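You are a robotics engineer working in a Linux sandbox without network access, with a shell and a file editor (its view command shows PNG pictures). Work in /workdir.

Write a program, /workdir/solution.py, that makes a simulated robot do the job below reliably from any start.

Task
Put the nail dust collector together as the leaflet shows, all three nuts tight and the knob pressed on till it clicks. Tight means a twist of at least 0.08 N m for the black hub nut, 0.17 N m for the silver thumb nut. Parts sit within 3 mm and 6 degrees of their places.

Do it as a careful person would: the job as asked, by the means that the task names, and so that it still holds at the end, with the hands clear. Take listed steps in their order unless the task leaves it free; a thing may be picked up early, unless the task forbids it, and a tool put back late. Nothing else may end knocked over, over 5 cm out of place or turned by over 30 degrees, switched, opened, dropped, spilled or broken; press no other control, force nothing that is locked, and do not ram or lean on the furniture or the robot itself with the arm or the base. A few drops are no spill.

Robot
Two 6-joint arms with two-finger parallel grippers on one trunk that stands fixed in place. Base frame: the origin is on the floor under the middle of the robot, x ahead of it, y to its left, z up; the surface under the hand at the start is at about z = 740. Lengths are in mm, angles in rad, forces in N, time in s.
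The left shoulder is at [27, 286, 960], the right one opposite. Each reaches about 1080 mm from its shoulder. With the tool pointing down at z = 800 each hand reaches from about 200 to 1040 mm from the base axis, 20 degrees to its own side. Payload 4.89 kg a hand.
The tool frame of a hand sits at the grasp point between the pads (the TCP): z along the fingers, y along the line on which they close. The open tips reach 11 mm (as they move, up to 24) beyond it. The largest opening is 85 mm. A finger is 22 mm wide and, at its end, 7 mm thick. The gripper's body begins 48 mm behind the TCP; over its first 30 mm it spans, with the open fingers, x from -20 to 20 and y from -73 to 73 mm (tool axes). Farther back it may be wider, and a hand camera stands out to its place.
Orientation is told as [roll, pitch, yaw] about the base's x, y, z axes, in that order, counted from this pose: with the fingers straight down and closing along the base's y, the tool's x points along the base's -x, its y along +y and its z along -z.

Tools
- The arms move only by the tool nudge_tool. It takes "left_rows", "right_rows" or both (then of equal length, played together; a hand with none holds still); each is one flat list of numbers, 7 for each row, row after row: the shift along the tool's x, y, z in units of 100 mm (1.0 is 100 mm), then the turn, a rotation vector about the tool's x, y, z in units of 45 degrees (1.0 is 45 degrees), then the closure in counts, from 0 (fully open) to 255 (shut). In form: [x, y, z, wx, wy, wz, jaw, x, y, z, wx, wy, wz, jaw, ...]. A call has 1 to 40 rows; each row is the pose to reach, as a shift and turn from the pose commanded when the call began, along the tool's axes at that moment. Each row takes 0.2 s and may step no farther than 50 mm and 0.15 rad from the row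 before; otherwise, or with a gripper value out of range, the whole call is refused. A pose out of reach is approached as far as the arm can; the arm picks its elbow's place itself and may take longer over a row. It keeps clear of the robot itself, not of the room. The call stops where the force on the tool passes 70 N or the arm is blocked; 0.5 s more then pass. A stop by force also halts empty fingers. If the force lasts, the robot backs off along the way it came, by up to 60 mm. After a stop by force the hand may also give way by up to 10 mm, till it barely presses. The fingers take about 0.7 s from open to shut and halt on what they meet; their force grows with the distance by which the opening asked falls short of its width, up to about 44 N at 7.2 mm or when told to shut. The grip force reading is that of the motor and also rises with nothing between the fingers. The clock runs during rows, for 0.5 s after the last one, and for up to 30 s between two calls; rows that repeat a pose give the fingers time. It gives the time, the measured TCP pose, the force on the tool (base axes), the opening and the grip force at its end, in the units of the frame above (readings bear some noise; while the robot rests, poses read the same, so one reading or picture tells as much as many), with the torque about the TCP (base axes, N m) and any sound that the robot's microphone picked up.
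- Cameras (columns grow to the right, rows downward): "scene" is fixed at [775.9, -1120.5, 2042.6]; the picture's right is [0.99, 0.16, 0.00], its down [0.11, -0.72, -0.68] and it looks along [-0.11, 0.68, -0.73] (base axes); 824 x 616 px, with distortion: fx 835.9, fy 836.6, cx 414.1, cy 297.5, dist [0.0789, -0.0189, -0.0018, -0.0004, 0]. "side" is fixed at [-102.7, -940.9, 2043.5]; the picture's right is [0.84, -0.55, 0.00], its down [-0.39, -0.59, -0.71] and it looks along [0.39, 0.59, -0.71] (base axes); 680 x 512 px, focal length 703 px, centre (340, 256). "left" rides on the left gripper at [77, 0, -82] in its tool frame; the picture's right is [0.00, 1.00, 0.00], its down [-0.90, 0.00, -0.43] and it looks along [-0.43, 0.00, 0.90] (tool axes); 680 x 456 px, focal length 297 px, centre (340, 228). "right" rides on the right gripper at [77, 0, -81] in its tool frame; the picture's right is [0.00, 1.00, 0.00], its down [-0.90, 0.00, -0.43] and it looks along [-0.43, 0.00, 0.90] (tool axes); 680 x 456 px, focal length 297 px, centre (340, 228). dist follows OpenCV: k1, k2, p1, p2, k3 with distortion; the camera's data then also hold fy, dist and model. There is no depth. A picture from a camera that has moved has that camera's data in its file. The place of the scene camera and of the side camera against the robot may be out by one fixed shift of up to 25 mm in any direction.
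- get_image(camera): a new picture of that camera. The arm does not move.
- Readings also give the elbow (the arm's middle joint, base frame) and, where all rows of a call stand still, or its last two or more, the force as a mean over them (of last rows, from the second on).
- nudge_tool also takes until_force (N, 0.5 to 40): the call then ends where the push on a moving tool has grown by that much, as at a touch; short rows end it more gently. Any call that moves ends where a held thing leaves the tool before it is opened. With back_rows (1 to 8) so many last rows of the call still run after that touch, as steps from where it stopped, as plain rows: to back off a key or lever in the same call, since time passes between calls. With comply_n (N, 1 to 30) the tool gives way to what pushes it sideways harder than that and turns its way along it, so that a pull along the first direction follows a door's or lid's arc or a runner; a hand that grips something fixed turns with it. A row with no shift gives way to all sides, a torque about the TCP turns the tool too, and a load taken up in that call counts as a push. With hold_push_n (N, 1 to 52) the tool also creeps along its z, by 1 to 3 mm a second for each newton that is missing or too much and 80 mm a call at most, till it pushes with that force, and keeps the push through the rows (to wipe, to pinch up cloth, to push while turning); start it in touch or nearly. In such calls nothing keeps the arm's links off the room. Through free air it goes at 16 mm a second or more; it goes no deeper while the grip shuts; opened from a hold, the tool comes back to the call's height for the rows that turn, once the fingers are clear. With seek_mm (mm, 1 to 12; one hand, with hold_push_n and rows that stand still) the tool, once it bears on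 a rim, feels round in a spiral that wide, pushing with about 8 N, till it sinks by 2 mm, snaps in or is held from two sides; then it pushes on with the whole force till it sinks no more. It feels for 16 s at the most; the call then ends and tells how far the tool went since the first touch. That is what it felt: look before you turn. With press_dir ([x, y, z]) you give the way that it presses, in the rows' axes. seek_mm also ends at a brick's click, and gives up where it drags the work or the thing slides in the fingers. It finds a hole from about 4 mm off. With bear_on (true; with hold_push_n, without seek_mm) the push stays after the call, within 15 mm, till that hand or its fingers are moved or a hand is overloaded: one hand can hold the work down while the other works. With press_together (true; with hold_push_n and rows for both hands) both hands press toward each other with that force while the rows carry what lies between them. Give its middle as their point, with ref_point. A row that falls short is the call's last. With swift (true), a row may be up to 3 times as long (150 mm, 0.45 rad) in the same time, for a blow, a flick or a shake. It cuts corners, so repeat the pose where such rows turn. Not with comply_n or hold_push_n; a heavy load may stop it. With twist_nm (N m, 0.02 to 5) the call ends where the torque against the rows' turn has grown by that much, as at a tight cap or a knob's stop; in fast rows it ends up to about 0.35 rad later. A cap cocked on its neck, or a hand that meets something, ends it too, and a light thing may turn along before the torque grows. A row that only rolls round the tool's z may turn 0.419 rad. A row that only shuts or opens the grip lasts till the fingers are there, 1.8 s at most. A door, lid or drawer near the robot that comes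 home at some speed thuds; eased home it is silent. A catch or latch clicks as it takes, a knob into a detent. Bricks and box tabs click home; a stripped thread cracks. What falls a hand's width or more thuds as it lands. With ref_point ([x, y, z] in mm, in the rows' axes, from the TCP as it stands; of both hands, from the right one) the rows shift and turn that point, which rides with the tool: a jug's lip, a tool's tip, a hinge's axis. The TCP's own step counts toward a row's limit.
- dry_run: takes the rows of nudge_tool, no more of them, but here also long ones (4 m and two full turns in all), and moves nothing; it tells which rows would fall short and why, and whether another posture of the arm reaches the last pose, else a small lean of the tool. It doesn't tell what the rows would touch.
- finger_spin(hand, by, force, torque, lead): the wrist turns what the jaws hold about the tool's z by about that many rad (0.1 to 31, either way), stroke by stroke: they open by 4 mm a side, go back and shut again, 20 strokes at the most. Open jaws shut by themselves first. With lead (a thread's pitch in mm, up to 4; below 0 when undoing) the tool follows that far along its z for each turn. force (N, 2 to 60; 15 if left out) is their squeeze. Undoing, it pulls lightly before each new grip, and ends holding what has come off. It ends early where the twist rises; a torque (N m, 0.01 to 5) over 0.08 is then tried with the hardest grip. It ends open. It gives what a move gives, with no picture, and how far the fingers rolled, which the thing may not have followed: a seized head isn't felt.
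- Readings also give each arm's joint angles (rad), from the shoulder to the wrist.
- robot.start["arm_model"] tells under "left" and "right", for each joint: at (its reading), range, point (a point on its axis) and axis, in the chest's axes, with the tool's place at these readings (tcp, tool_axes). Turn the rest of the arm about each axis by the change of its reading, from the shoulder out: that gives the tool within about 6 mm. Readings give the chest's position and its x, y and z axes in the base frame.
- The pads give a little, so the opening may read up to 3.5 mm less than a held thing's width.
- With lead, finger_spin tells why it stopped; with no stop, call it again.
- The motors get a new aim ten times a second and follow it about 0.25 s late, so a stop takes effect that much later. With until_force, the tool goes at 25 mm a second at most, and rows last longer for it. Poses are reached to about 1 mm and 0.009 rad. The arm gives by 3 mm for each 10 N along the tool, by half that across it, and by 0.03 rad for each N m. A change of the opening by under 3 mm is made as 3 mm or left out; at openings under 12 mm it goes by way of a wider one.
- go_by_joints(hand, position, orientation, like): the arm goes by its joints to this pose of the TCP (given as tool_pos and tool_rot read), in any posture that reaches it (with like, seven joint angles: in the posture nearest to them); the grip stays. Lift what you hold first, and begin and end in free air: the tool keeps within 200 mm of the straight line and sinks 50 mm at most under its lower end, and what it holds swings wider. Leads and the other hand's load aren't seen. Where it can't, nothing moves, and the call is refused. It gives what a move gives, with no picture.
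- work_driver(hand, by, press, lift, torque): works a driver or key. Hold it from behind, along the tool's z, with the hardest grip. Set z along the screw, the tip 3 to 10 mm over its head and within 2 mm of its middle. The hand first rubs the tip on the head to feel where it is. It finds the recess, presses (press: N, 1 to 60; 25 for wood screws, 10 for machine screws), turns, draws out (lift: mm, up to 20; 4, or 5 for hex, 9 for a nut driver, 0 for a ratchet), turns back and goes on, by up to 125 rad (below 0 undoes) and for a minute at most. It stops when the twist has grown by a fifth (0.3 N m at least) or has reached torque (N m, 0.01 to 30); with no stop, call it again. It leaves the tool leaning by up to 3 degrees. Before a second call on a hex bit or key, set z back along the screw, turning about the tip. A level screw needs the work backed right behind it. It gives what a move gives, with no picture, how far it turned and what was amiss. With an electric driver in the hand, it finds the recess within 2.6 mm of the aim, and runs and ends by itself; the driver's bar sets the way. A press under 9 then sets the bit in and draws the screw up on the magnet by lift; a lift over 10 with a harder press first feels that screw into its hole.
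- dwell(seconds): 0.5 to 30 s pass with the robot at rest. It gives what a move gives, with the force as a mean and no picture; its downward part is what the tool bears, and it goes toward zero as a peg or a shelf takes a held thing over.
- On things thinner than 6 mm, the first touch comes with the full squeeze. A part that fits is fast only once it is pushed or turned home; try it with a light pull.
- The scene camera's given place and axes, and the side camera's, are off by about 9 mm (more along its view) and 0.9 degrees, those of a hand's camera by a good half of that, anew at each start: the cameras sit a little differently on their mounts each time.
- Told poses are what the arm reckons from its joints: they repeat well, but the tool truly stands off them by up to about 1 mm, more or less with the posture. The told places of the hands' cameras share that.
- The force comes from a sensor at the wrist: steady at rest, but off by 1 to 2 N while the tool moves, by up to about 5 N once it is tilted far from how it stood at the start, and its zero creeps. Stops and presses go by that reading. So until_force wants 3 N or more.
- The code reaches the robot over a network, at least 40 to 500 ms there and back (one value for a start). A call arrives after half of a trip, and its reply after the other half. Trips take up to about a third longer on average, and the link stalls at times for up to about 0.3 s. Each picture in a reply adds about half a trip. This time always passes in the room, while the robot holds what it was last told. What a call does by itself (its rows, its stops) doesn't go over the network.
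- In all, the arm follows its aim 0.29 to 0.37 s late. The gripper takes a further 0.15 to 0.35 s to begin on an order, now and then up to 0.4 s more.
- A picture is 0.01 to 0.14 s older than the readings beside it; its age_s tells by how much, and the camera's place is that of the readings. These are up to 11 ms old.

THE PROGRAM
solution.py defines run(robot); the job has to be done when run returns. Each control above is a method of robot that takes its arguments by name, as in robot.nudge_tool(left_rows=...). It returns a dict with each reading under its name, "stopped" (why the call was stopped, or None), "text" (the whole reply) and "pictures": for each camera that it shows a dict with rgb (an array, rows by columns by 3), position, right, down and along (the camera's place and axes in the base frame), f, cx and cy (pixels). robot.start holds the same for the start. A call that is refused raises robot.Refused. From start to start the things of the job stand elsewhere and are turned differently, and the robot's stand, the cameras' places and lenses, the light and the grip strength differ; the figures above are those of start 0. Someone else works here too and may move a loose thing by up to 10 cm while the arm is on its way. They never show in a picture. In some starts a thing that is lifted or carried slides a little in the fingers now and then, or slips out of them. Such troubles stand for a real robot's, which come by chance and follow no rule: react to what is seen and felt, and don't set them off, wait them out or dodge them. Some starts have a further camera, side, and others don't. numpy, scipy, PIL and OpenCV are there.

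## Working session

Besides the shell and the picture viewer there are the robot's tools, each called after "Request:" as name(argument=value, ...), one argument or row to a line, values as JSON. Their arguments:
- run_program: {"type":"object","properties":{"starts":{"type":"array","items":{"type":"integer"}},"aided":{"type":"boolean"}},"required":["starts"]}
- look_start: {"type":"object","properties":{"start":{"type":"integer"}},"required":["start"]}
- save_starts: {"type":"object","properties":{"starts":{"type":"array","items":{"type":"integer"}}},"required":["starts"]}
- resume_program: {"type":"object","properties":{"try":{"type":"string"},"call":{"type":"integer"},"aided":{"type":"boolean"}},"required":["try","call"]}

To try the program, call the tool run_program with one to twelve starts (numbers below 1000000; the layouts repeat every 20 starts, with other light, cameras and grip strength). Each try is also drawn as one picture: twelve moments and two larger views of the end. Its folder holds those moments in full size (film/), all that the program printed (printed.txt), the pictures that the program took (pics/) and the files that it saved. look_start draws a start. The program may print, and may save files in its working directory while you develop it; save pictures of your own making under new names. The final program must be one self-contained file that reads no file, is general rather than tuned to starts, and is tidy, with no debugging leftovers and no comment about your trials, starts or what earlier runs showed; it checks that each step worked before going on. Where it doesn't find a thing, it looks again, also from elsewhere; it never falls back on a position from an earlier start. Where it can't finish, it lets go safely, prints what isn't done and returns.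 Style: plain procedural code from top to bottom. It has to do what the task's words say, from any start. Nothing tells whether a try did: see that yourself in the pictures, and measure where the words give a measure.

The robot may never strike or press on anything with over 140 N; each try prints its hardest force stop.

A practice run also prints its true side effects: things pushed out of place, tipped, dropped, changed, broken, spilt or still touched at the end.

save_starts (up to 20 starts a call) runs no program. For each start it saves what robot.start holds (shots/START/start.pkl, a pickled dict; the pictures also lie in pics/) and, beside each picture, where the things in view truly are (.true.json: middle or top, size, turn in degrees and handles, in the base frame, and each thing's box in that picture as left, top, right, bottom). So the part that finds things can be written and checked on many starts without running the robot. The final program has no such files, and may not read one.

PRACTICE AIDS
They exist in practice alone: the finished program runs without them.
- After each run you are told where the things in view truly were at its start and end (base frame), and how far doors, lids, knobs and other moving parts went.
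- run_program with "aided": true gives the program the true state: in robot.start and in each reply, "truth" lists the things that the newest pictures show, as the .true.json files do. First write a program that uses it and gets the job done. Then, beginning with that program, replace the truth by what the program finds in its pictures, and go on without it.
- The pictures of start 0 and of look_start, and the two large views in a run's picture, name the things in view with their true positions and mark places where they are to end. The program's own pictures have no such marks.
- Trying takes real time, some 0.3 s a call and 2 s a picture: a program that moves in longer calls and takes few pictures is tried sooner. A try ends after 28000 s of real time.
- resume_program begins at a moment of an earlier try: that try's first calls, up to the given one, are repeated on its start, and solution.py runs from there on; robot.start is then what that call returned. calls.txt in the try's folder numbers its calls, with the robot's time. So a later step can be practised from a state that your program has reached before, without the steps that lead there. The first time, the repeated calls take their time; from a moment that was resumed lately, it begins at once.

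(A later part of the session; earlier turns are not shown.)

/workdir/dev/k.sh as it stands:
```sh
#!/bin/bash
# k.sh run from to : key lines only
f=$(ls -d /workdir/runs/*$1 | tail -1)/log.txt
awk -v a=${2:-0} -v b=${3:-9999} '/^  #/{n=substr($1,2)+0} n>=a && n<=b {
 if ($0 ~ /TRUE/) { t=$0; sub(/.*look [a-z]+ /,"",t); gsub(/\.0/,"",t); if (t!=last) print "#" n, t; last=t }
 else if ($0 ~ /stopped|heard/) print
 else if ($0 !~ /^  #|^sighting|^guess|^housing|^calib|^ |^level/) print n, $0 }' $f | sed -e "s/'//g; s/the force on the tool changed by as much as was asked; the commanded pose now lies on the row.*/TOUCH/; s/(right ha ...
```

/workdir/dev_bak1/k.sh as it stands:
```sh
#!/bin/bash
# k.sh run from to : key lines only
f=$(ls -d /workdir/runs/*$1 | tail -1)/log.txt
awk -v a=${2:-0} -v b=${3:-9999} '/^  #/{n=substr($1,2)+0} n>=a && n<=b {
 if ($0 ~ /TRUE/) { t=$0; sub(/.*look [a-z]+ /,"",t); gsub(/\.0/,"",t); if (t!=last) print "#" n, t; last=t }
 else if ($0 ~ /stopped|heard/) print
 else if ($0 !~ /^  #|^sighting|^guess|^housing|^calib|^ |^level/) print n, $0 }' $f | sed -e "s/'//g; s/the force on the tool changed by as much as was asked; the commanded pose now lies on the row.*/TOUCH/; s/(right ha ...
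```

```bash
cd /workdir; bash dev/k.sh start65 191 310 190 | head -75
```

```text
#191 TRUE [637,87,804] yaw -11 tilt 0
191 confirm [0.69 -0.03 54.99] yaw 0.3 tilt 0.1 0.67
191 PRINT filter: fitted
191 STEP grille 191
#193 TRUE [519,325,757] yaw -39 tilt 0
201 three views [519.77 324.58 749.67] yaw 141.1 tilt 0.1 0.91
201 grip: blocked 0.0 (min 0.0) gap 24.0 final True in-hand pitch 0.00 [519.79 324.5 780.74] yaw 51.1 tilt 180.0 0.89
#205 TRUE [520,324,757] yaw -39 tilt 0
205 taken [0.04 0. 31.52] seen [1.11 0.24 29.98] [1.11 0.24 29.98] yaw -90.0 tilt 179.8 1.00
#209 TRUE [636,87,854] yaw -11 tilt 0
209 slid [0. 0. 0.] [636.11 85.13 847.7] yaw 169.2 tilt 0.1 0.67
 #211 t403.2 l 7r until_force=5 p[637.8 90.6 860.8] y79 e[0.7 0.1 18.2] F[-0.6,-0.4,0.3] Mz0.02 g12.0/42.4 stopped in row 4 : TOUCH
211 try 0.0 0.0 left 14.2 of 14.0 F [-0.1 0.3 2.3] [0.71 0.23 88.2] yaw -180.0 tilt 0.0 0.00
 #213 t405.5 l 7r until_force=5 p[637.4 92. 860.6] y79 e[0.2 0.6 18.] F[-0.8,0.2,1.0] Mz0.02 g12.0/42.5 stopped in row 4 : TOUCH
213 try 0.9 0.0 left 14.0 of 14.0 F [-0.9 0.6 2.9] [0.05 1.53 88.] yaw -180.0 tilt 0.0 0.00
 #215 t407.8 l 7r until_force=5 p[636.4 91.1 860.7] y79 e[0. 0. 18.1] F[0.0,-0.4,-0.6] Mz0.02 g12.0/43.1 stopped in row 3 : TOUCH
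215 try 0.5 0.8 left 14.1 of 14.0 F [0.4 0.2 1.7] [-0.76 0.46 88.1] yaw -180.0 tilt 0.0 0.00
 #217 t410.1 l 7r until_force=5 p[636.4 90.9 860.5] y79 e[0.2 0.7 17.9] F[-0.6,-0.3,-0.2] Mz0.01 g12.0/42.9 stopped in row 4 : TOUCH
217 try -0.4 0.8 left 13.9 of 14.0 F [-0.1 0.2 1.8] [-0.72 0.26 87.9] yaw -180.0 tilt 0.0 0.00
 #219 t412.6 l 7r until_force=5 p[636.9 89. 859.5] y79 e[0. -0.6 16.9] F[-0.4,-1.7,-1.0] Mz-0.04 g12.0/42.8 stopped in row 4 : TOUCH
219 try -0.9 0.0 left 12.9 of 14.0 F [-0.6 -1.3 1.9] [0.07 -1.57 86.9] yaw -180.0 tilt 0.2 0.00
 #221 t414.8 l 7r until_force=5 p[637.9 90.4 860.5] y79 e[0.2 0.5 17.9] F[-1.1,-0.5,2.9] Mz0.02 g12.0/42.4 stopped in row 3 : TOUCH
221 try -0.5 -0.8 left 13.9 of 14.0 F [-1.7 0. 5.2] [0.85 0.06 87.9] yaw -180.0 tilt 0.0 0.00
 #223 t417.2 l 7r until_force=5 p[638.3 91.2 860.3] y79 e[0.4 0.4 17.7] F[0.0,-0.1,-1.1] Mz0.01 g12.0/42.6 stopped in row 4 : TOUCH
223 try 0.5 -0.8 left 13.7 of 14.0 F [0.3 0.5 1.2] [1.09 0.92 87.7] yaw -180.0 tilt 0.0 0.00
 #225 t419.4 l 7r until_force=5 p[637.6 92.6 860.4] y79 e[0.2 0.3 17.8] F[-0.3,0.1,-0.4] Mz0.03 g12.0/42.5 stopped in row 3 : TOUCH
225 try 1.8 0.0 left 13.8 of 14.0 F [-0.2 0.6 1.4] [0.14 2.16 87.8] yaw -180.0 tilt 0.0 0.00
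 #227 t421.7 l 7r until_force=5 p[636.5 92.5 860.4] y79 e[0.2 0.4 17.8] F[0.4,-0.5,-0.6] Mz0.01 g12.0/42.7 stopped in row 4 : TOUCH
227 try 1.5 1.1 left 13.8 of 14.0 F [0.8 -0.3 1.8] [-0.93 1.85 87.8] yaw -180.0 tilt 0.0 0.00
 #229 t424.1 l 7r until_force=5 p[635.3 91.9 860.1] y79 e[-0.2 0.5 17.5] F[-0.9,-0.3,-1.4] Mz0.02 g12.0/42.8 stopped in row 4 : TOUCH
229 try 0.6 1.7 left 13.5 of 14.0 F [-0.3 -0.3 1.3] [-1.99 1.04 87.5] yaw -180.0 tilt 0.0 0.00
 #231 t426.4 l 7r until_force=5 p[635.2 90.6 860.3] y79 e[-0.1 0.3 17.7] F[-0.9,0.2,-0.7] Mz0.02 g12.0/43.0 stopped in row 4 : TOUCH
231 try -0.6 1.7 left 13.7 of 14.0 F [-0.6 -0.1 1.8] [-1.84 -0.26 87.7] yaw -180.0 tilt 0.0 0.00
 #233 t428.9 l 7r until_force=5 p[636.1 88.3 858.2] y79 e[0.4 -1. 15.6] F[0.6,-3.6,-3.1] Mz0.0 g12.0/42.7 stopped in row 4 : TOUCH
233 try -1.5 1.1 left 11.6 of 14.0 F [0.6 -3.1 -1.1] [-0.59 -2.44 85.6] yaw 180.0 tilt 0.2 0.00
 #235 t431.4 l 7r until_force=5 p[636.9 88.9 859.1] y79 e[0.2 0.2 16.5] F[-0.9,-1.2,-1.5] Mz-0.02 g12.0/42.8 stopped in row 4 : TOUCH
235 try -1.8 0.0 left 12.5 of 14.0 F [-0.4 -0.6 1.7] [0.15 -1.67 86.5] yaw 179.9 tilt 0.1 0.00
 #237 t433.6 l 7r until_force=5 p[638.6 89.6 860.2] y79 e[0.8 0.7 17.6] F[0.3,-0.1,-0.7] Mz0.0 g12.0/42.6 stopped in row 3 : TOUCH
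237 try -1.5 -1.1 left 13.6 of 14.0 F [0.6 -0.3 1.4] [1.69 -0.6 87.6] yaw 180.0 tilt 0.0 0.00
 #239 t435.9 l 7r until_force=5 p[639.2 90.4 860.3] y79 e[0.6 0.8 17.7] F[-0.3,0.0,-0.5] Mz0.01 g12.0/42.6 stopped in row 3 : TOUCH
239 try -0.6 -1.7 left 13.7 of 14.0 F [-0.3 1. 1.8] [2.12 0.3 87.7] yaw 180.0 tilt 0.0 0.00
 #241 t438.1 l 7r until_force=5 p[639.6 91.5 860.4] y79 e[0.8 0.8 17.8] F[0.3,-0.3,-0.9] Mz0.01 g12.0/42.3 stopped in row 3 : TOUCH
241 try 0.6 -1.7 left 13.8 of 14.0 F [0.8 -0.4 1.6] [2.31 1.46 87.8] yaw 180.0 tilt 0.0 0.00
 #243 t440.5 l 7r until_force=5 p[638.6 91.8 860.] y79 e[0.2 0.1 17.4] F[-0.1,-0.6,-0.7] Mz0.01 g12.0/42.8 stopped in row 4 : TOUCH
243 try 1.5 -1.1 left 13.4 of 14.0 F [0. 0.7 1.9] [1.27 1.56 87.4] yaw 180.0 tilt 0.0 0.00
243 PRINT grille: it would not go in
 #247 t450.4 l 21r until_force=4 p[520.8 324.9 780.1] y51 e[1. 0.4 9.4] F[-0.1,-0.5,-1.7] Mz0.01 g12.0/42.5 stopped in row 21 : TOUCH
#255 TRUE [520,325,757] yaw -39 tilt 0
259 first fit [636.33 88.8 816.63] yaw -9.7 tilt 1.4 0.93
263 three views [636.69 86.26 813.94] yaw -10.6 tilt 0.3 0.71
267 five views [636.82 86.7 813.73] yaw -10.8 tilt 0.1 0.61
267 grip: blocked 0.0 (min 0.0) gap 24.0 final True in-hand pitch 0.00 [636.76 86.91 845.59] yaw 79.3 tilt 180.0 1.38
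270 PRINT grille: the fingers shut to 0.0 mm
279 first fit [636.64 86.3 813.67] yaw -10.7 tilt 0.1 0.77
279 three views [636.64 86.3 813.67] yaw -10.7 tilt 0.1 0.77
283 five views [636.61 86.45 813.36] yaw -10.7 tilt 0.1 0.62
283 grip: blocked 0.0 (min 0.0) gap 24.0 final True in-hand pitch 0.00 [636.68 86.31 845.24] yaw -100.7 tilt 180.0 1.76
287 PRINT grille: the fingers shut to 0.0 mm
296 first fit [636.7 86.12 813.7] yaw -10.7 tilt 0.1 0.78
296 three views [636.69 86.12 813.7] yaw -10.7 tilt 0.1 0.79
300 five views [636.69 86.63 813.41] yaw -10.7 tilt 0.3 0.62
300 grip: blocked 0.0 (min 0.0) gap 24.0 final True in-hand pitch -0.30 [635.91 81.35 844.79] yaw 79.2 tilt 162.8 23.88
304 PRINT grille: the fingers shut to 0.0 mm
```

```bash
cd /workdir; for s in 44 59 48 50 55; do echo == $s; awk '/^STEP grille/{f=1} /^STEP thumb/{f=0} f' runs/010_start$s/log.txt | grep -E "^(slid|try 0.0 0.0|taken|level|confirm|PRINT)" | sed 's/  */ /g' | cut -c1-140 | head -24; done
```

```text
== 44
level [632.59 408.11 749. ] yaw 45.9 tilt 0.0 0.94
taken [-0.01 0. 31.59] seen [ 0.4 0.21 30.57] [ 0.4 0.21 30.57] yaw -89.9 tilt 179.6 1.00
slid [0.01 0.02 7.2 ] [725.07 150.21 840.46] yaw 78.5 tilt 0.4 0.73
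try 0.0 0.0 left 13.7 of 14.0 F [0.5 0. 2.1] [-0.18 0.38 87.7 ] yaw 179.8 tilt 0.2 0.00
PRINT grille: it would not go in
level [633.08 408.66 748.8 ] yaw 46.0 tilt 0.0 0.93
taken [-0.18 0. 31.99] seen [ 0.43 0.02 30.82] [ 0.43 0.02 30.82] yaw -90.2 tilt 179.6 1.00
PRINT grille: it slipped out of the fingers
level [634.69 409.1 748.79] yaw 45.5 tilt 0.0 0.91
taken [-0.16 0. 31.29] seen [ 0.08 0.32 30.36] [ 0.08 0.32 30.36] yaw -90.0 tilt 179.7 1.00
slid [0. 0. 0.] [729.29 149.84 848.22] yaw 78.8 tilt 0.3 0.72
try 0.0 0.0 left 14.0 of 14.0 F [0.3 0.1 1.1] [-0.21 0.06 88. ] yaw -179.9 tilt 0.1 0.00
PRINT grille: it would not go in
level [635.6 409.43 749.09] yaw 45.6 tilt 0.0 0.94
taken [ 0.2 0. 31.79] seen [ 0.29 0.36 30.91] [ 0.29 0.36 30.91] yaw -90.0 tilt 179.8 1.00
slid [0. 0. 0.] [733.67 149.04 848. ] yaw 78.5 tilt 0.3 0.73
try 0.0 0.0 left 13.8 of 14.0 F [-0.1 0. 1.9] [ 0.34 -0.06 87.8 ] yaw 179.7 tilt 0.2 0.00
PRINT grille: it would not go in
level [636.78 410.28 748.93] yaw 45.4 tilt 0.0 0.95
taken [-0.17 0. 31.79] seen [ 0.1 0.44 30.96] [ 0.1 0.44 30.96] yaw -90.0 tilt 179.6 1.00
slid [0. 0. 0.] [733.89 149.79 847.42] yaw 78.4 tilt 0.2 0.72
try 0.0 0.0 left 14.2 of 14.0 F [ 0. -0.1 1.6] [-0.19 0.25 88.2 ] yaw 179.8 tilt 0.1 0.00
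PRINT grille: it would not go in
level [637.36 410.66 748.91] yaw 45.5 tilt 0.0 0.94
== 59
level [615.99 279.25 750.1 ] yaw 96.5 tilt 0.0 0.90
taken [-0.32 0. 31.38] seen [ 0.26 0.2 29.73] [ 0.26 0.2 29.73] yaw -90.0 tilt 180.0 1.00
slid [ 0. -0. 0.] [598.95 -8.72 848.6 ] yaw 98.7 tilt 0.3 0.76
try 0.0 0.0 left 14.1 of 14.0 F [-0.2 0.2 1.9] [-0.39 -0.19 88.1 ] yaw -0.1 tilt 0.2 0.00
PRINT grille: it would not go in
level [616.26 278.77 750.07] yaw 96.7 tilt 0.0 0.91
taken [-0.2 0. 31.68] seen [-0.06 0.27 29.85] [-0.06 0.27 29.85] yaw -89.9 tilt 180.0 1.00
slid [-0. 0. 0.] [597.77 -11.97 848.48] yaw 98.7 tilt 0.1 0.75
PRINT grille: the housing is not where it was
level [616.93 278.41 750.04] yaw 96.8 tilt 0.0 0.89
PRINT grille: the fingers shut to 0.0 mm
level [655.38 248.17 749.89] yaw 94.1 tilt 0.0 0.93
taken [ 0.22 0. 31.68] seen [ 0.49 0.2 30.01] [ 0.49 0.2 30.01] yaw -89.9 tilt 179.7 1.00
slid [ 0. -0. 0.] [598.8 -11.49 848.44] yaw 99.0 tilt 0.2 0.76
try 0.0 0.0 left 12.1 of 14.0 F [ 1.9 1.3 -2.2] [ 0.5 -1.19 86.1 ] yaw 0.4 tilt 0.3 0.00
confirm [-0.67 0.5 75.36] yaw 0.0 tilt 0.2 0.81
PRINT grille: fitted
== 48
level [620.7 318.34 749.12] yaw 98.4 tilt 0.0 0.91
taken [ 0.38 0. 31.57] seen [ 0.73 0.49 29.81] [ 0.73 0.49 29.81] yaw -89.9 tilt 179.9 1.00
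slid [ 0. -0. 0.] [642.05 32.32 847.9 ] yaw 177.0 tilt 0.2 0.68
try 0.0 0.0 left 12.0 of 14.0 F [ 2.3 0.1 -1.2] [-1.17 -0.3 86. ] yaw -0.1 tilt 0.4 0.00
confirm [ 0.73 0.25 75.48] yaw -0.1 tilt 0.3 0.72
PRINT grille: fitted
== 50
level [600.07 324.51 749.26] yaw 115.4 tilt 0.0 0.83
taken [ 0.44 0. 32.14] seen [ 1.21 0.29 30.04] [ 1.21 0.29 30.04] yaw -89.9 tilt 179.7 1.00
slid [0. 0. 0.] [679.77 65.6 847.48] yaw 88.1 tilt 0.0 0.76
try 0.0 0.0 left 0.2 of 14.0 F [-0.5 -0.4 1.3] [-0.15 0.55 74.2 ] yaw -180.0 tilt 0.3 0.00
confirm [-0.38 -0.27 76.11] yaw -0.3 tilt 0.4 0.81
PRINT grille: fitted
== 55
level [519.19 321.43 748.8 ] yaw 119.9 tilt 0.0 0.84
taken [ 0.06 0. 31.49] seen [ 0.72 0.05 29.53] [ 0.72 0.05 29.53] yaw -90.0 tilt 180.0 0.90
slid [0. 0. 0.] [672.25 49.64 847.68] yaw 99.6 tilt 0.1 0.74
try 0.0 0.0 left -0.2 of 14.0 F [-0.2 -0.6 0.7] [ 0.21 0.38 73.8 ] yaw -179.8 tilt 0.2 0.00
confirm [ 0.34 -0.34 75.43] yaw 0.1 tilt 0.2 0.81
PRINT grille: fitted
```

```bash
cd /workdir; bash dev/k.sh start51 115 175 150 | head -40; echo; bash dev/k.sh start67 340 460 150 | grep -v TOUCH | head -60
```

```text
#115 TRUE [627,37,770] yaw -12 tilt 0
115 confirm [-0.31 1.02 21.72] yaw -0.0 tilt 0.5 0.71
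115 PRINT fan: fitted
115 STEP hub nut 115
#117 TRUE [614,-303,751] yaw -6 tilt 90
121 three views [616.75 -298.79 744.01] yaw -44.5 tilt 35.4 0.39
125 five views [615.08 -303.51 743.19] yaw -1.0 tilt 16.1 0.42
132 three views [798.77 329.73 762.51] yaw 85.2 tilt 97.1 0.51
136 five views [794. 329.21 760.15] yaw 90.0 tilt 69.6 0.39
146 three views [796.65 223.01 758.99] yaw 112.1 tilt 68.6 0.44
150 five views [800.34 227.11 764.51] yaw 95.8 tilt 99.2 0.35
164 three views [794.68 300.23 758.18] yaw -84.1 tilt 89.4 0.40
168 five views [794.58 301.05 758.37] yaw 37.3 tilt 90.0 0.39

#340 TRUE [671,100,803] yaw 108 tilt 0
340 confirm [65.84 -98.16 54.21] yaw -0.0 tilt 0.9 0.95
340 PRINT knob: fitted
340 STEP pad 340
#342 TRUE [803,-164,764] yaw 82 tilt 0
346 three views [803.29 -164.1 746.96] yaw 81.1 tilt 0.8 0.89
346 grip: blocked 0.0 (min 0.0) gap 52.0 final True in-hand pitch 0.00 [803.48 -163.93 791.48] yaw 81.2 tilt 180.0 1.42
#350 TRUE [803,-164,764] yaw 81 tilt 0
350 taken [0.1 0. 43.22] seen [0.4 0.03 43.85] [0.4 0.03 43.85] yaw 0.1 tilt 180.0 0.10
#355 TRUE [666,191,863] yaw -86 tilt 0
355 slid [0. -0. 0.4] [666.91 190.74 846.07] yaw -86.6 tilt 0.0 0.64
#357 TRUE [666,191,822] yaw -86 tilt 0
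357 slid [0. 0. 0.] [666.35 190.54 805.07] yaw -86.6 tilt 0.1 0.65
359 try 0.0 0.0 left 2.8 of 6.0 F [-0.4 -0.4 2.3] [-24.18 -97.98 49.8] yaw 0.1 tilt 0.1 0.00
#364 TRUE [665,191,803] yaw -87 tilt 0
366 confirm [-24.54 -99.43 46.47] yaw -0.6 tilt 5.9 0.87
366 PRINT pad: the pad is not seen in its place
373 first fit [664.08 190.65 788.17] yaw -86.9 tilt 4.6 0.78
373 three views [667.82 188.73 788.95] yaw -86.8 tilt 7.4 0.81
377 five views [667.89 188.7 788.72] yaw -86.9 tilt 7.7 0.78
377 grip: blocked 35.0 (min 0.0) gap 52.0 final True in-hand pitch 0.00 [662.15 188.11 831.32] yaw -86.9 tilt 172.3 1.52
#382 TRUE [664,190,804] yaw -86 tilt 0
382 taken [-0.14 0. 46.68] seen [-0.05 -0.64 47.69] [-0.05 -0.64 47.69] yaw -0.3 tilt 179.4 1.00
#386 TRUE [664,192,861] yaw -86 tilt 8
386 slid [0. -0. 0.8] [664.67 190.45 844.55] yaw -86.2 tilt 0.8 0.63
#388 TRUE [664,192,820] yaw -85 tilt 8
388 slid [0.01 0. 1.2] [665.32 190.34 803.11] yaw -85.7 tilt 0.7 0.56
390 try 0.0 0.0 left 6.9 of 6.0 F [-0.3 -0.1 -0.6] [-24.04 -98.08 53.85] yaw 0.1 tilt 0.4 0.00
392 try 0.9 0.0 left 6.9 of 6.0 F [0.1 -0.5 0.8] [-23.19 -98.08 53.85] yaw 0.1 tilt 0.3 0.00
394 try 0.5 0.8 left 6.9 of 6.0 F [0.1 0.1 1.6] [-23.87 -96.74 53.85] yaw 0.1 tilt 0.4 0.00
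396 try -0.4 0.8 left 6.8 of 6.0 F [0. -0.4 0.8] [-24.96 -96.49 53.75] yaw 0.3 tilt 0.6 0.00
398 try -0.9 0.0 left 7.1 of 6.0 F [-0.3 0. 0.8] [-24.28 -97.85 54.05] yaw -0.2 tilt 0.0 0.00
400 try -0.5 -0.8 left 6.9 of 6.0 F [0.2 0. 1.4] [-24.35 -98.84 53.85] yaw -0.2 tilt 0.1 0.00
402 try 0.5 -0.8 left 7.0 of 6.0 F [-0.1 0.3 0.9] [-23.63 -98.69 53.95] yaw -0.2 tilt 0.0 0.00
404 try 1.8 0.0 left 7.0 of 6.0 F [0.3 -0.1 0.3] [-22.43 -98.76 53.95] yaw -0.2 tilt 0.0 0.00
406 try 1.5 1.1 left 6.8 of 6.0 F [0.6 -0.1 1.3] [-21.86 -97.38 53.75] yaw -0.2 tilt 0.1 0.00
408 try 0.6 1.7 left 6.4 of 6.0 F [0.8 0.2 0.9] [-23.33 -96.17 53.35] yaw -0.1 tilt 0.3 0.00
410 try -0.6 1.7 left 5.9 of 6.0 F [0.3 0.1 -0.1] [-24.71 -95.75 52.85] yaw -0.0 tilt 0.5 0.00
412 try -1.5 1.1 left 5.4 of 6.0 F [1. -0.3 0.] [-25.5 -96.13 52.35] yaw -0.0 tilt 0.3 0.00
414 try -1.8 0.0 left 8.0 of 6.0 F [0.6 -0.5 -0.2] [-25.39 -98.42 54.95] yaw 0.0 tilt 0.4 0.00
416 try -1.5 -1.1 left 8.1 of 6.0 F [0.1 -0.2 0.2] [-25.43 -99.28 55.05] yaw -0.1 tilt 0.2 0.00
418 try -0.6 -1.7 left 7.5 of 6.0 F [0.2 -0.4 1.8] [-24.09 -100.25 54.45] yaw -0.1 tilt 0.3 0.00
420 try 0.6 -1.7 left 7.3 of 6.0 F [0.6 0.1 1.2] [-23.27 -99.99 54.25] yaw -0.2 tilt 0.4 0.00
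422 try 1.5 -1.1 left 7.3 of 6.0 F [1. -0.6 1.2] [-22.09 -98.56 54.25] yaw -0.1 tilt 0.4 0.00
422 PRINT pad: it would not go in
#434 TRUE [519,171,756] yaw -1 tilt 0
438 first fit [519.54 171.04 739.59] yaw -0.9 tilt 0.6 0.92
438 three views [519.54 171.02 739.58] yaw -0.9 tilt 0.5 0.92
438 grip: blocked 0.0 (min 0.0) gap 52.0 final True in-hand pitch 0.00 [519.58 170.87 783.48] yaw -0.9 tilt 180.0 0.02
#442 TRUE [519,171,757] yaw -1 tilt 0
442 taken [0.34 0. 43.23] seen [0.63 -0.31 42.89] [0.63 -0.31 42.89] yaw 0.7 tilt 180.0 -0.10
#446 TRUE [664,191,862] yaw -87 tilt 0
446 slid [0. -0. 0.] [664.23 190.98 846.34] yaw -87.4 tilt 0.0 0.60
#448 TRUE [666,190,821] yaw -86 tilt 0
448 slid [0. 0. 0.] [665.58 189.92 805.24] yaw -86.9 tilt 0.0 0.61
450 try 0.0 0.0 left 1.8 of 6.0 F [-1.4 -0.4 0.1] [-23.99 -98.25 48.8] yaw 0.1 tilt 0.2 0.00
#455 TRUE [664,191,803] yaw -86 tilt 0
457 confirm [-24.65 -98.42 47.35] yaw -0.1 tilt 1.7 0.96
457 PRINT pad: fitted
457 PRINT The dust collector is put together.
```

```bash
cd /workdir; for d in runs/010*; do awk -v d=$(basename $d) '/^STEP/{p=$2; printf "\n%s %s:", substr(d,10), p} /^try/{printf " %s", $5} /^PRINT/{printf " |"}' $d/log.txt; done | awk 'NF>0' | sort -k2,2 -s | cut -c1-130 | awk '{k=$2; $2=""; a[k]=a[k] "; " $0} END{for(k in a) print k a[k]}'
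```

```text
thumb:; 41  0.0 |; 41  -0.1 |; 44  -0.1 |; 44  1.2 |; 48  -0.1 |; 48  -0.1 |; 50  0.0 |; 50  -0.3 |; 55  -0.2 |; 55  -0.5 |; 56  2.0 |; 56  0.9 |; 57  -0.1 |; 57  0.8 |; 58  -0.3 |; 58  -0.2 |; 59  1.7 |; 59  2.5 |; 67  3.1 3.7 0.4 |; 67  -3.9 |
filter:; 41  0.1 |; 44  0.1 |; 48  -0.1 |; 50  -0.1 |; 55  0.1 |; 56  31.2 0.1 |; 57  -0.5 |; 58  -0.1 |; 59  21.3 -0.2 |; 65  -0.1 |; 67  0.0 |
grille:; 41  -0.2 |; 44  13.7 13.7 13.9 13.7 13.6 13.6 13.5 13.7 13.4 13.7 13.4 13.2 12.2 11.8 13.3 13.3 13.3 | | 14.0 13.9 13.8 13.9 13.7 13.6; 48  12.0 2.8 |; 50  0.2 |; 55  -0.2 |; 56  12.3 9.9 -0.4 |; 57  -0.2 |; 58  -0.2 |; 59  14.1 13.6 14.0 14.2 13.8 13.9 14.1 13.4 11.7 11.9 12.0 13.5 13.7 13.6 13.6 13.4 13.5 | | | 12.1 10.3 -0.2 |; 65  14.2 14.0 14.1 13.9 12.9 13.9 13.7 13.8 13.8 13.5 13.7 11.6 12.5 13.6 13.7 13.8 13.4 | | | | 14.3 14.2 14.2 13.9 14.2 1; 67  0.2 |
fan:; 41  | 0.8 |; 44  0.5 |; 48  0.6 |; 50  0.7 |; 51  0.6 |; 55  | 0.3 |; 56  0.6 |; 57  0.5 |; 58  0.4 |; 59  0.3 |; 65  0.7 |; 67  0.3 |
motor:; 41  2.4 |; 44  1.0 |; 48  2.0 |; 50  1.8 |; 51  | | 1.6 |; 55  1.2 |; 56  2.3 |; 57  1.4 |; 58  2.1 |; 59  1.4 |; 65  1.6 |; 67  0.3 |
knob:; 41  0.6 |; 44  | 6.3 5.9 5.6 0.9 |; 48  0.4 |; 50  0.5 |; 55  0.4 |; 56  0.1 |; 57  7.4 7.9 8.0 8.2 7.2 6.2 5.7 7.8 7.9 8.0 7.8 7.8 7.7 4.7 -0.2 |; 58  0.0 |; 59  0.6 |; 67  0.8 |
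pad:; 41  3.8 3.6 3.8 5.6 3.9 2.0 | | |; 44  2.6 | | |; 48  1.8 | | |; 50  2.9 | | |; 55  6.1 5.9 5.6 6.0 5.0 5.5 5.5 5.4 5.4 5.3 5.1 3.3 | | |; 56  0.2 | | |; 57  5.8 2.4 | | |; 58  2.3 | | |; 59  -0.2 | 5.5 5.3 5.4 5.1 7.7 4.8 4.1 5.2 5.4 5.6 5.3 5.4 7.9 7.7 3.6 3.2 | | |; 67  2.8 | 6.9 6.9 6.9 6.8 7.1 6.9 7.0 7.0 6.8 6.4 5.9 5.4 8.0 8.1 7.5 7.3 7.3 | 1.8 | | |
hub:; 41  0.1 |; 44  0.3 |; 48  0.4 |; 50  0.4 |; 51  | |; 55  -0.2 |; 56  0.1 |; 57  0.3 |; 58  -0.1 |; 59  0.3 |; 65  | 0.4 |; 67  -1.0 |
```

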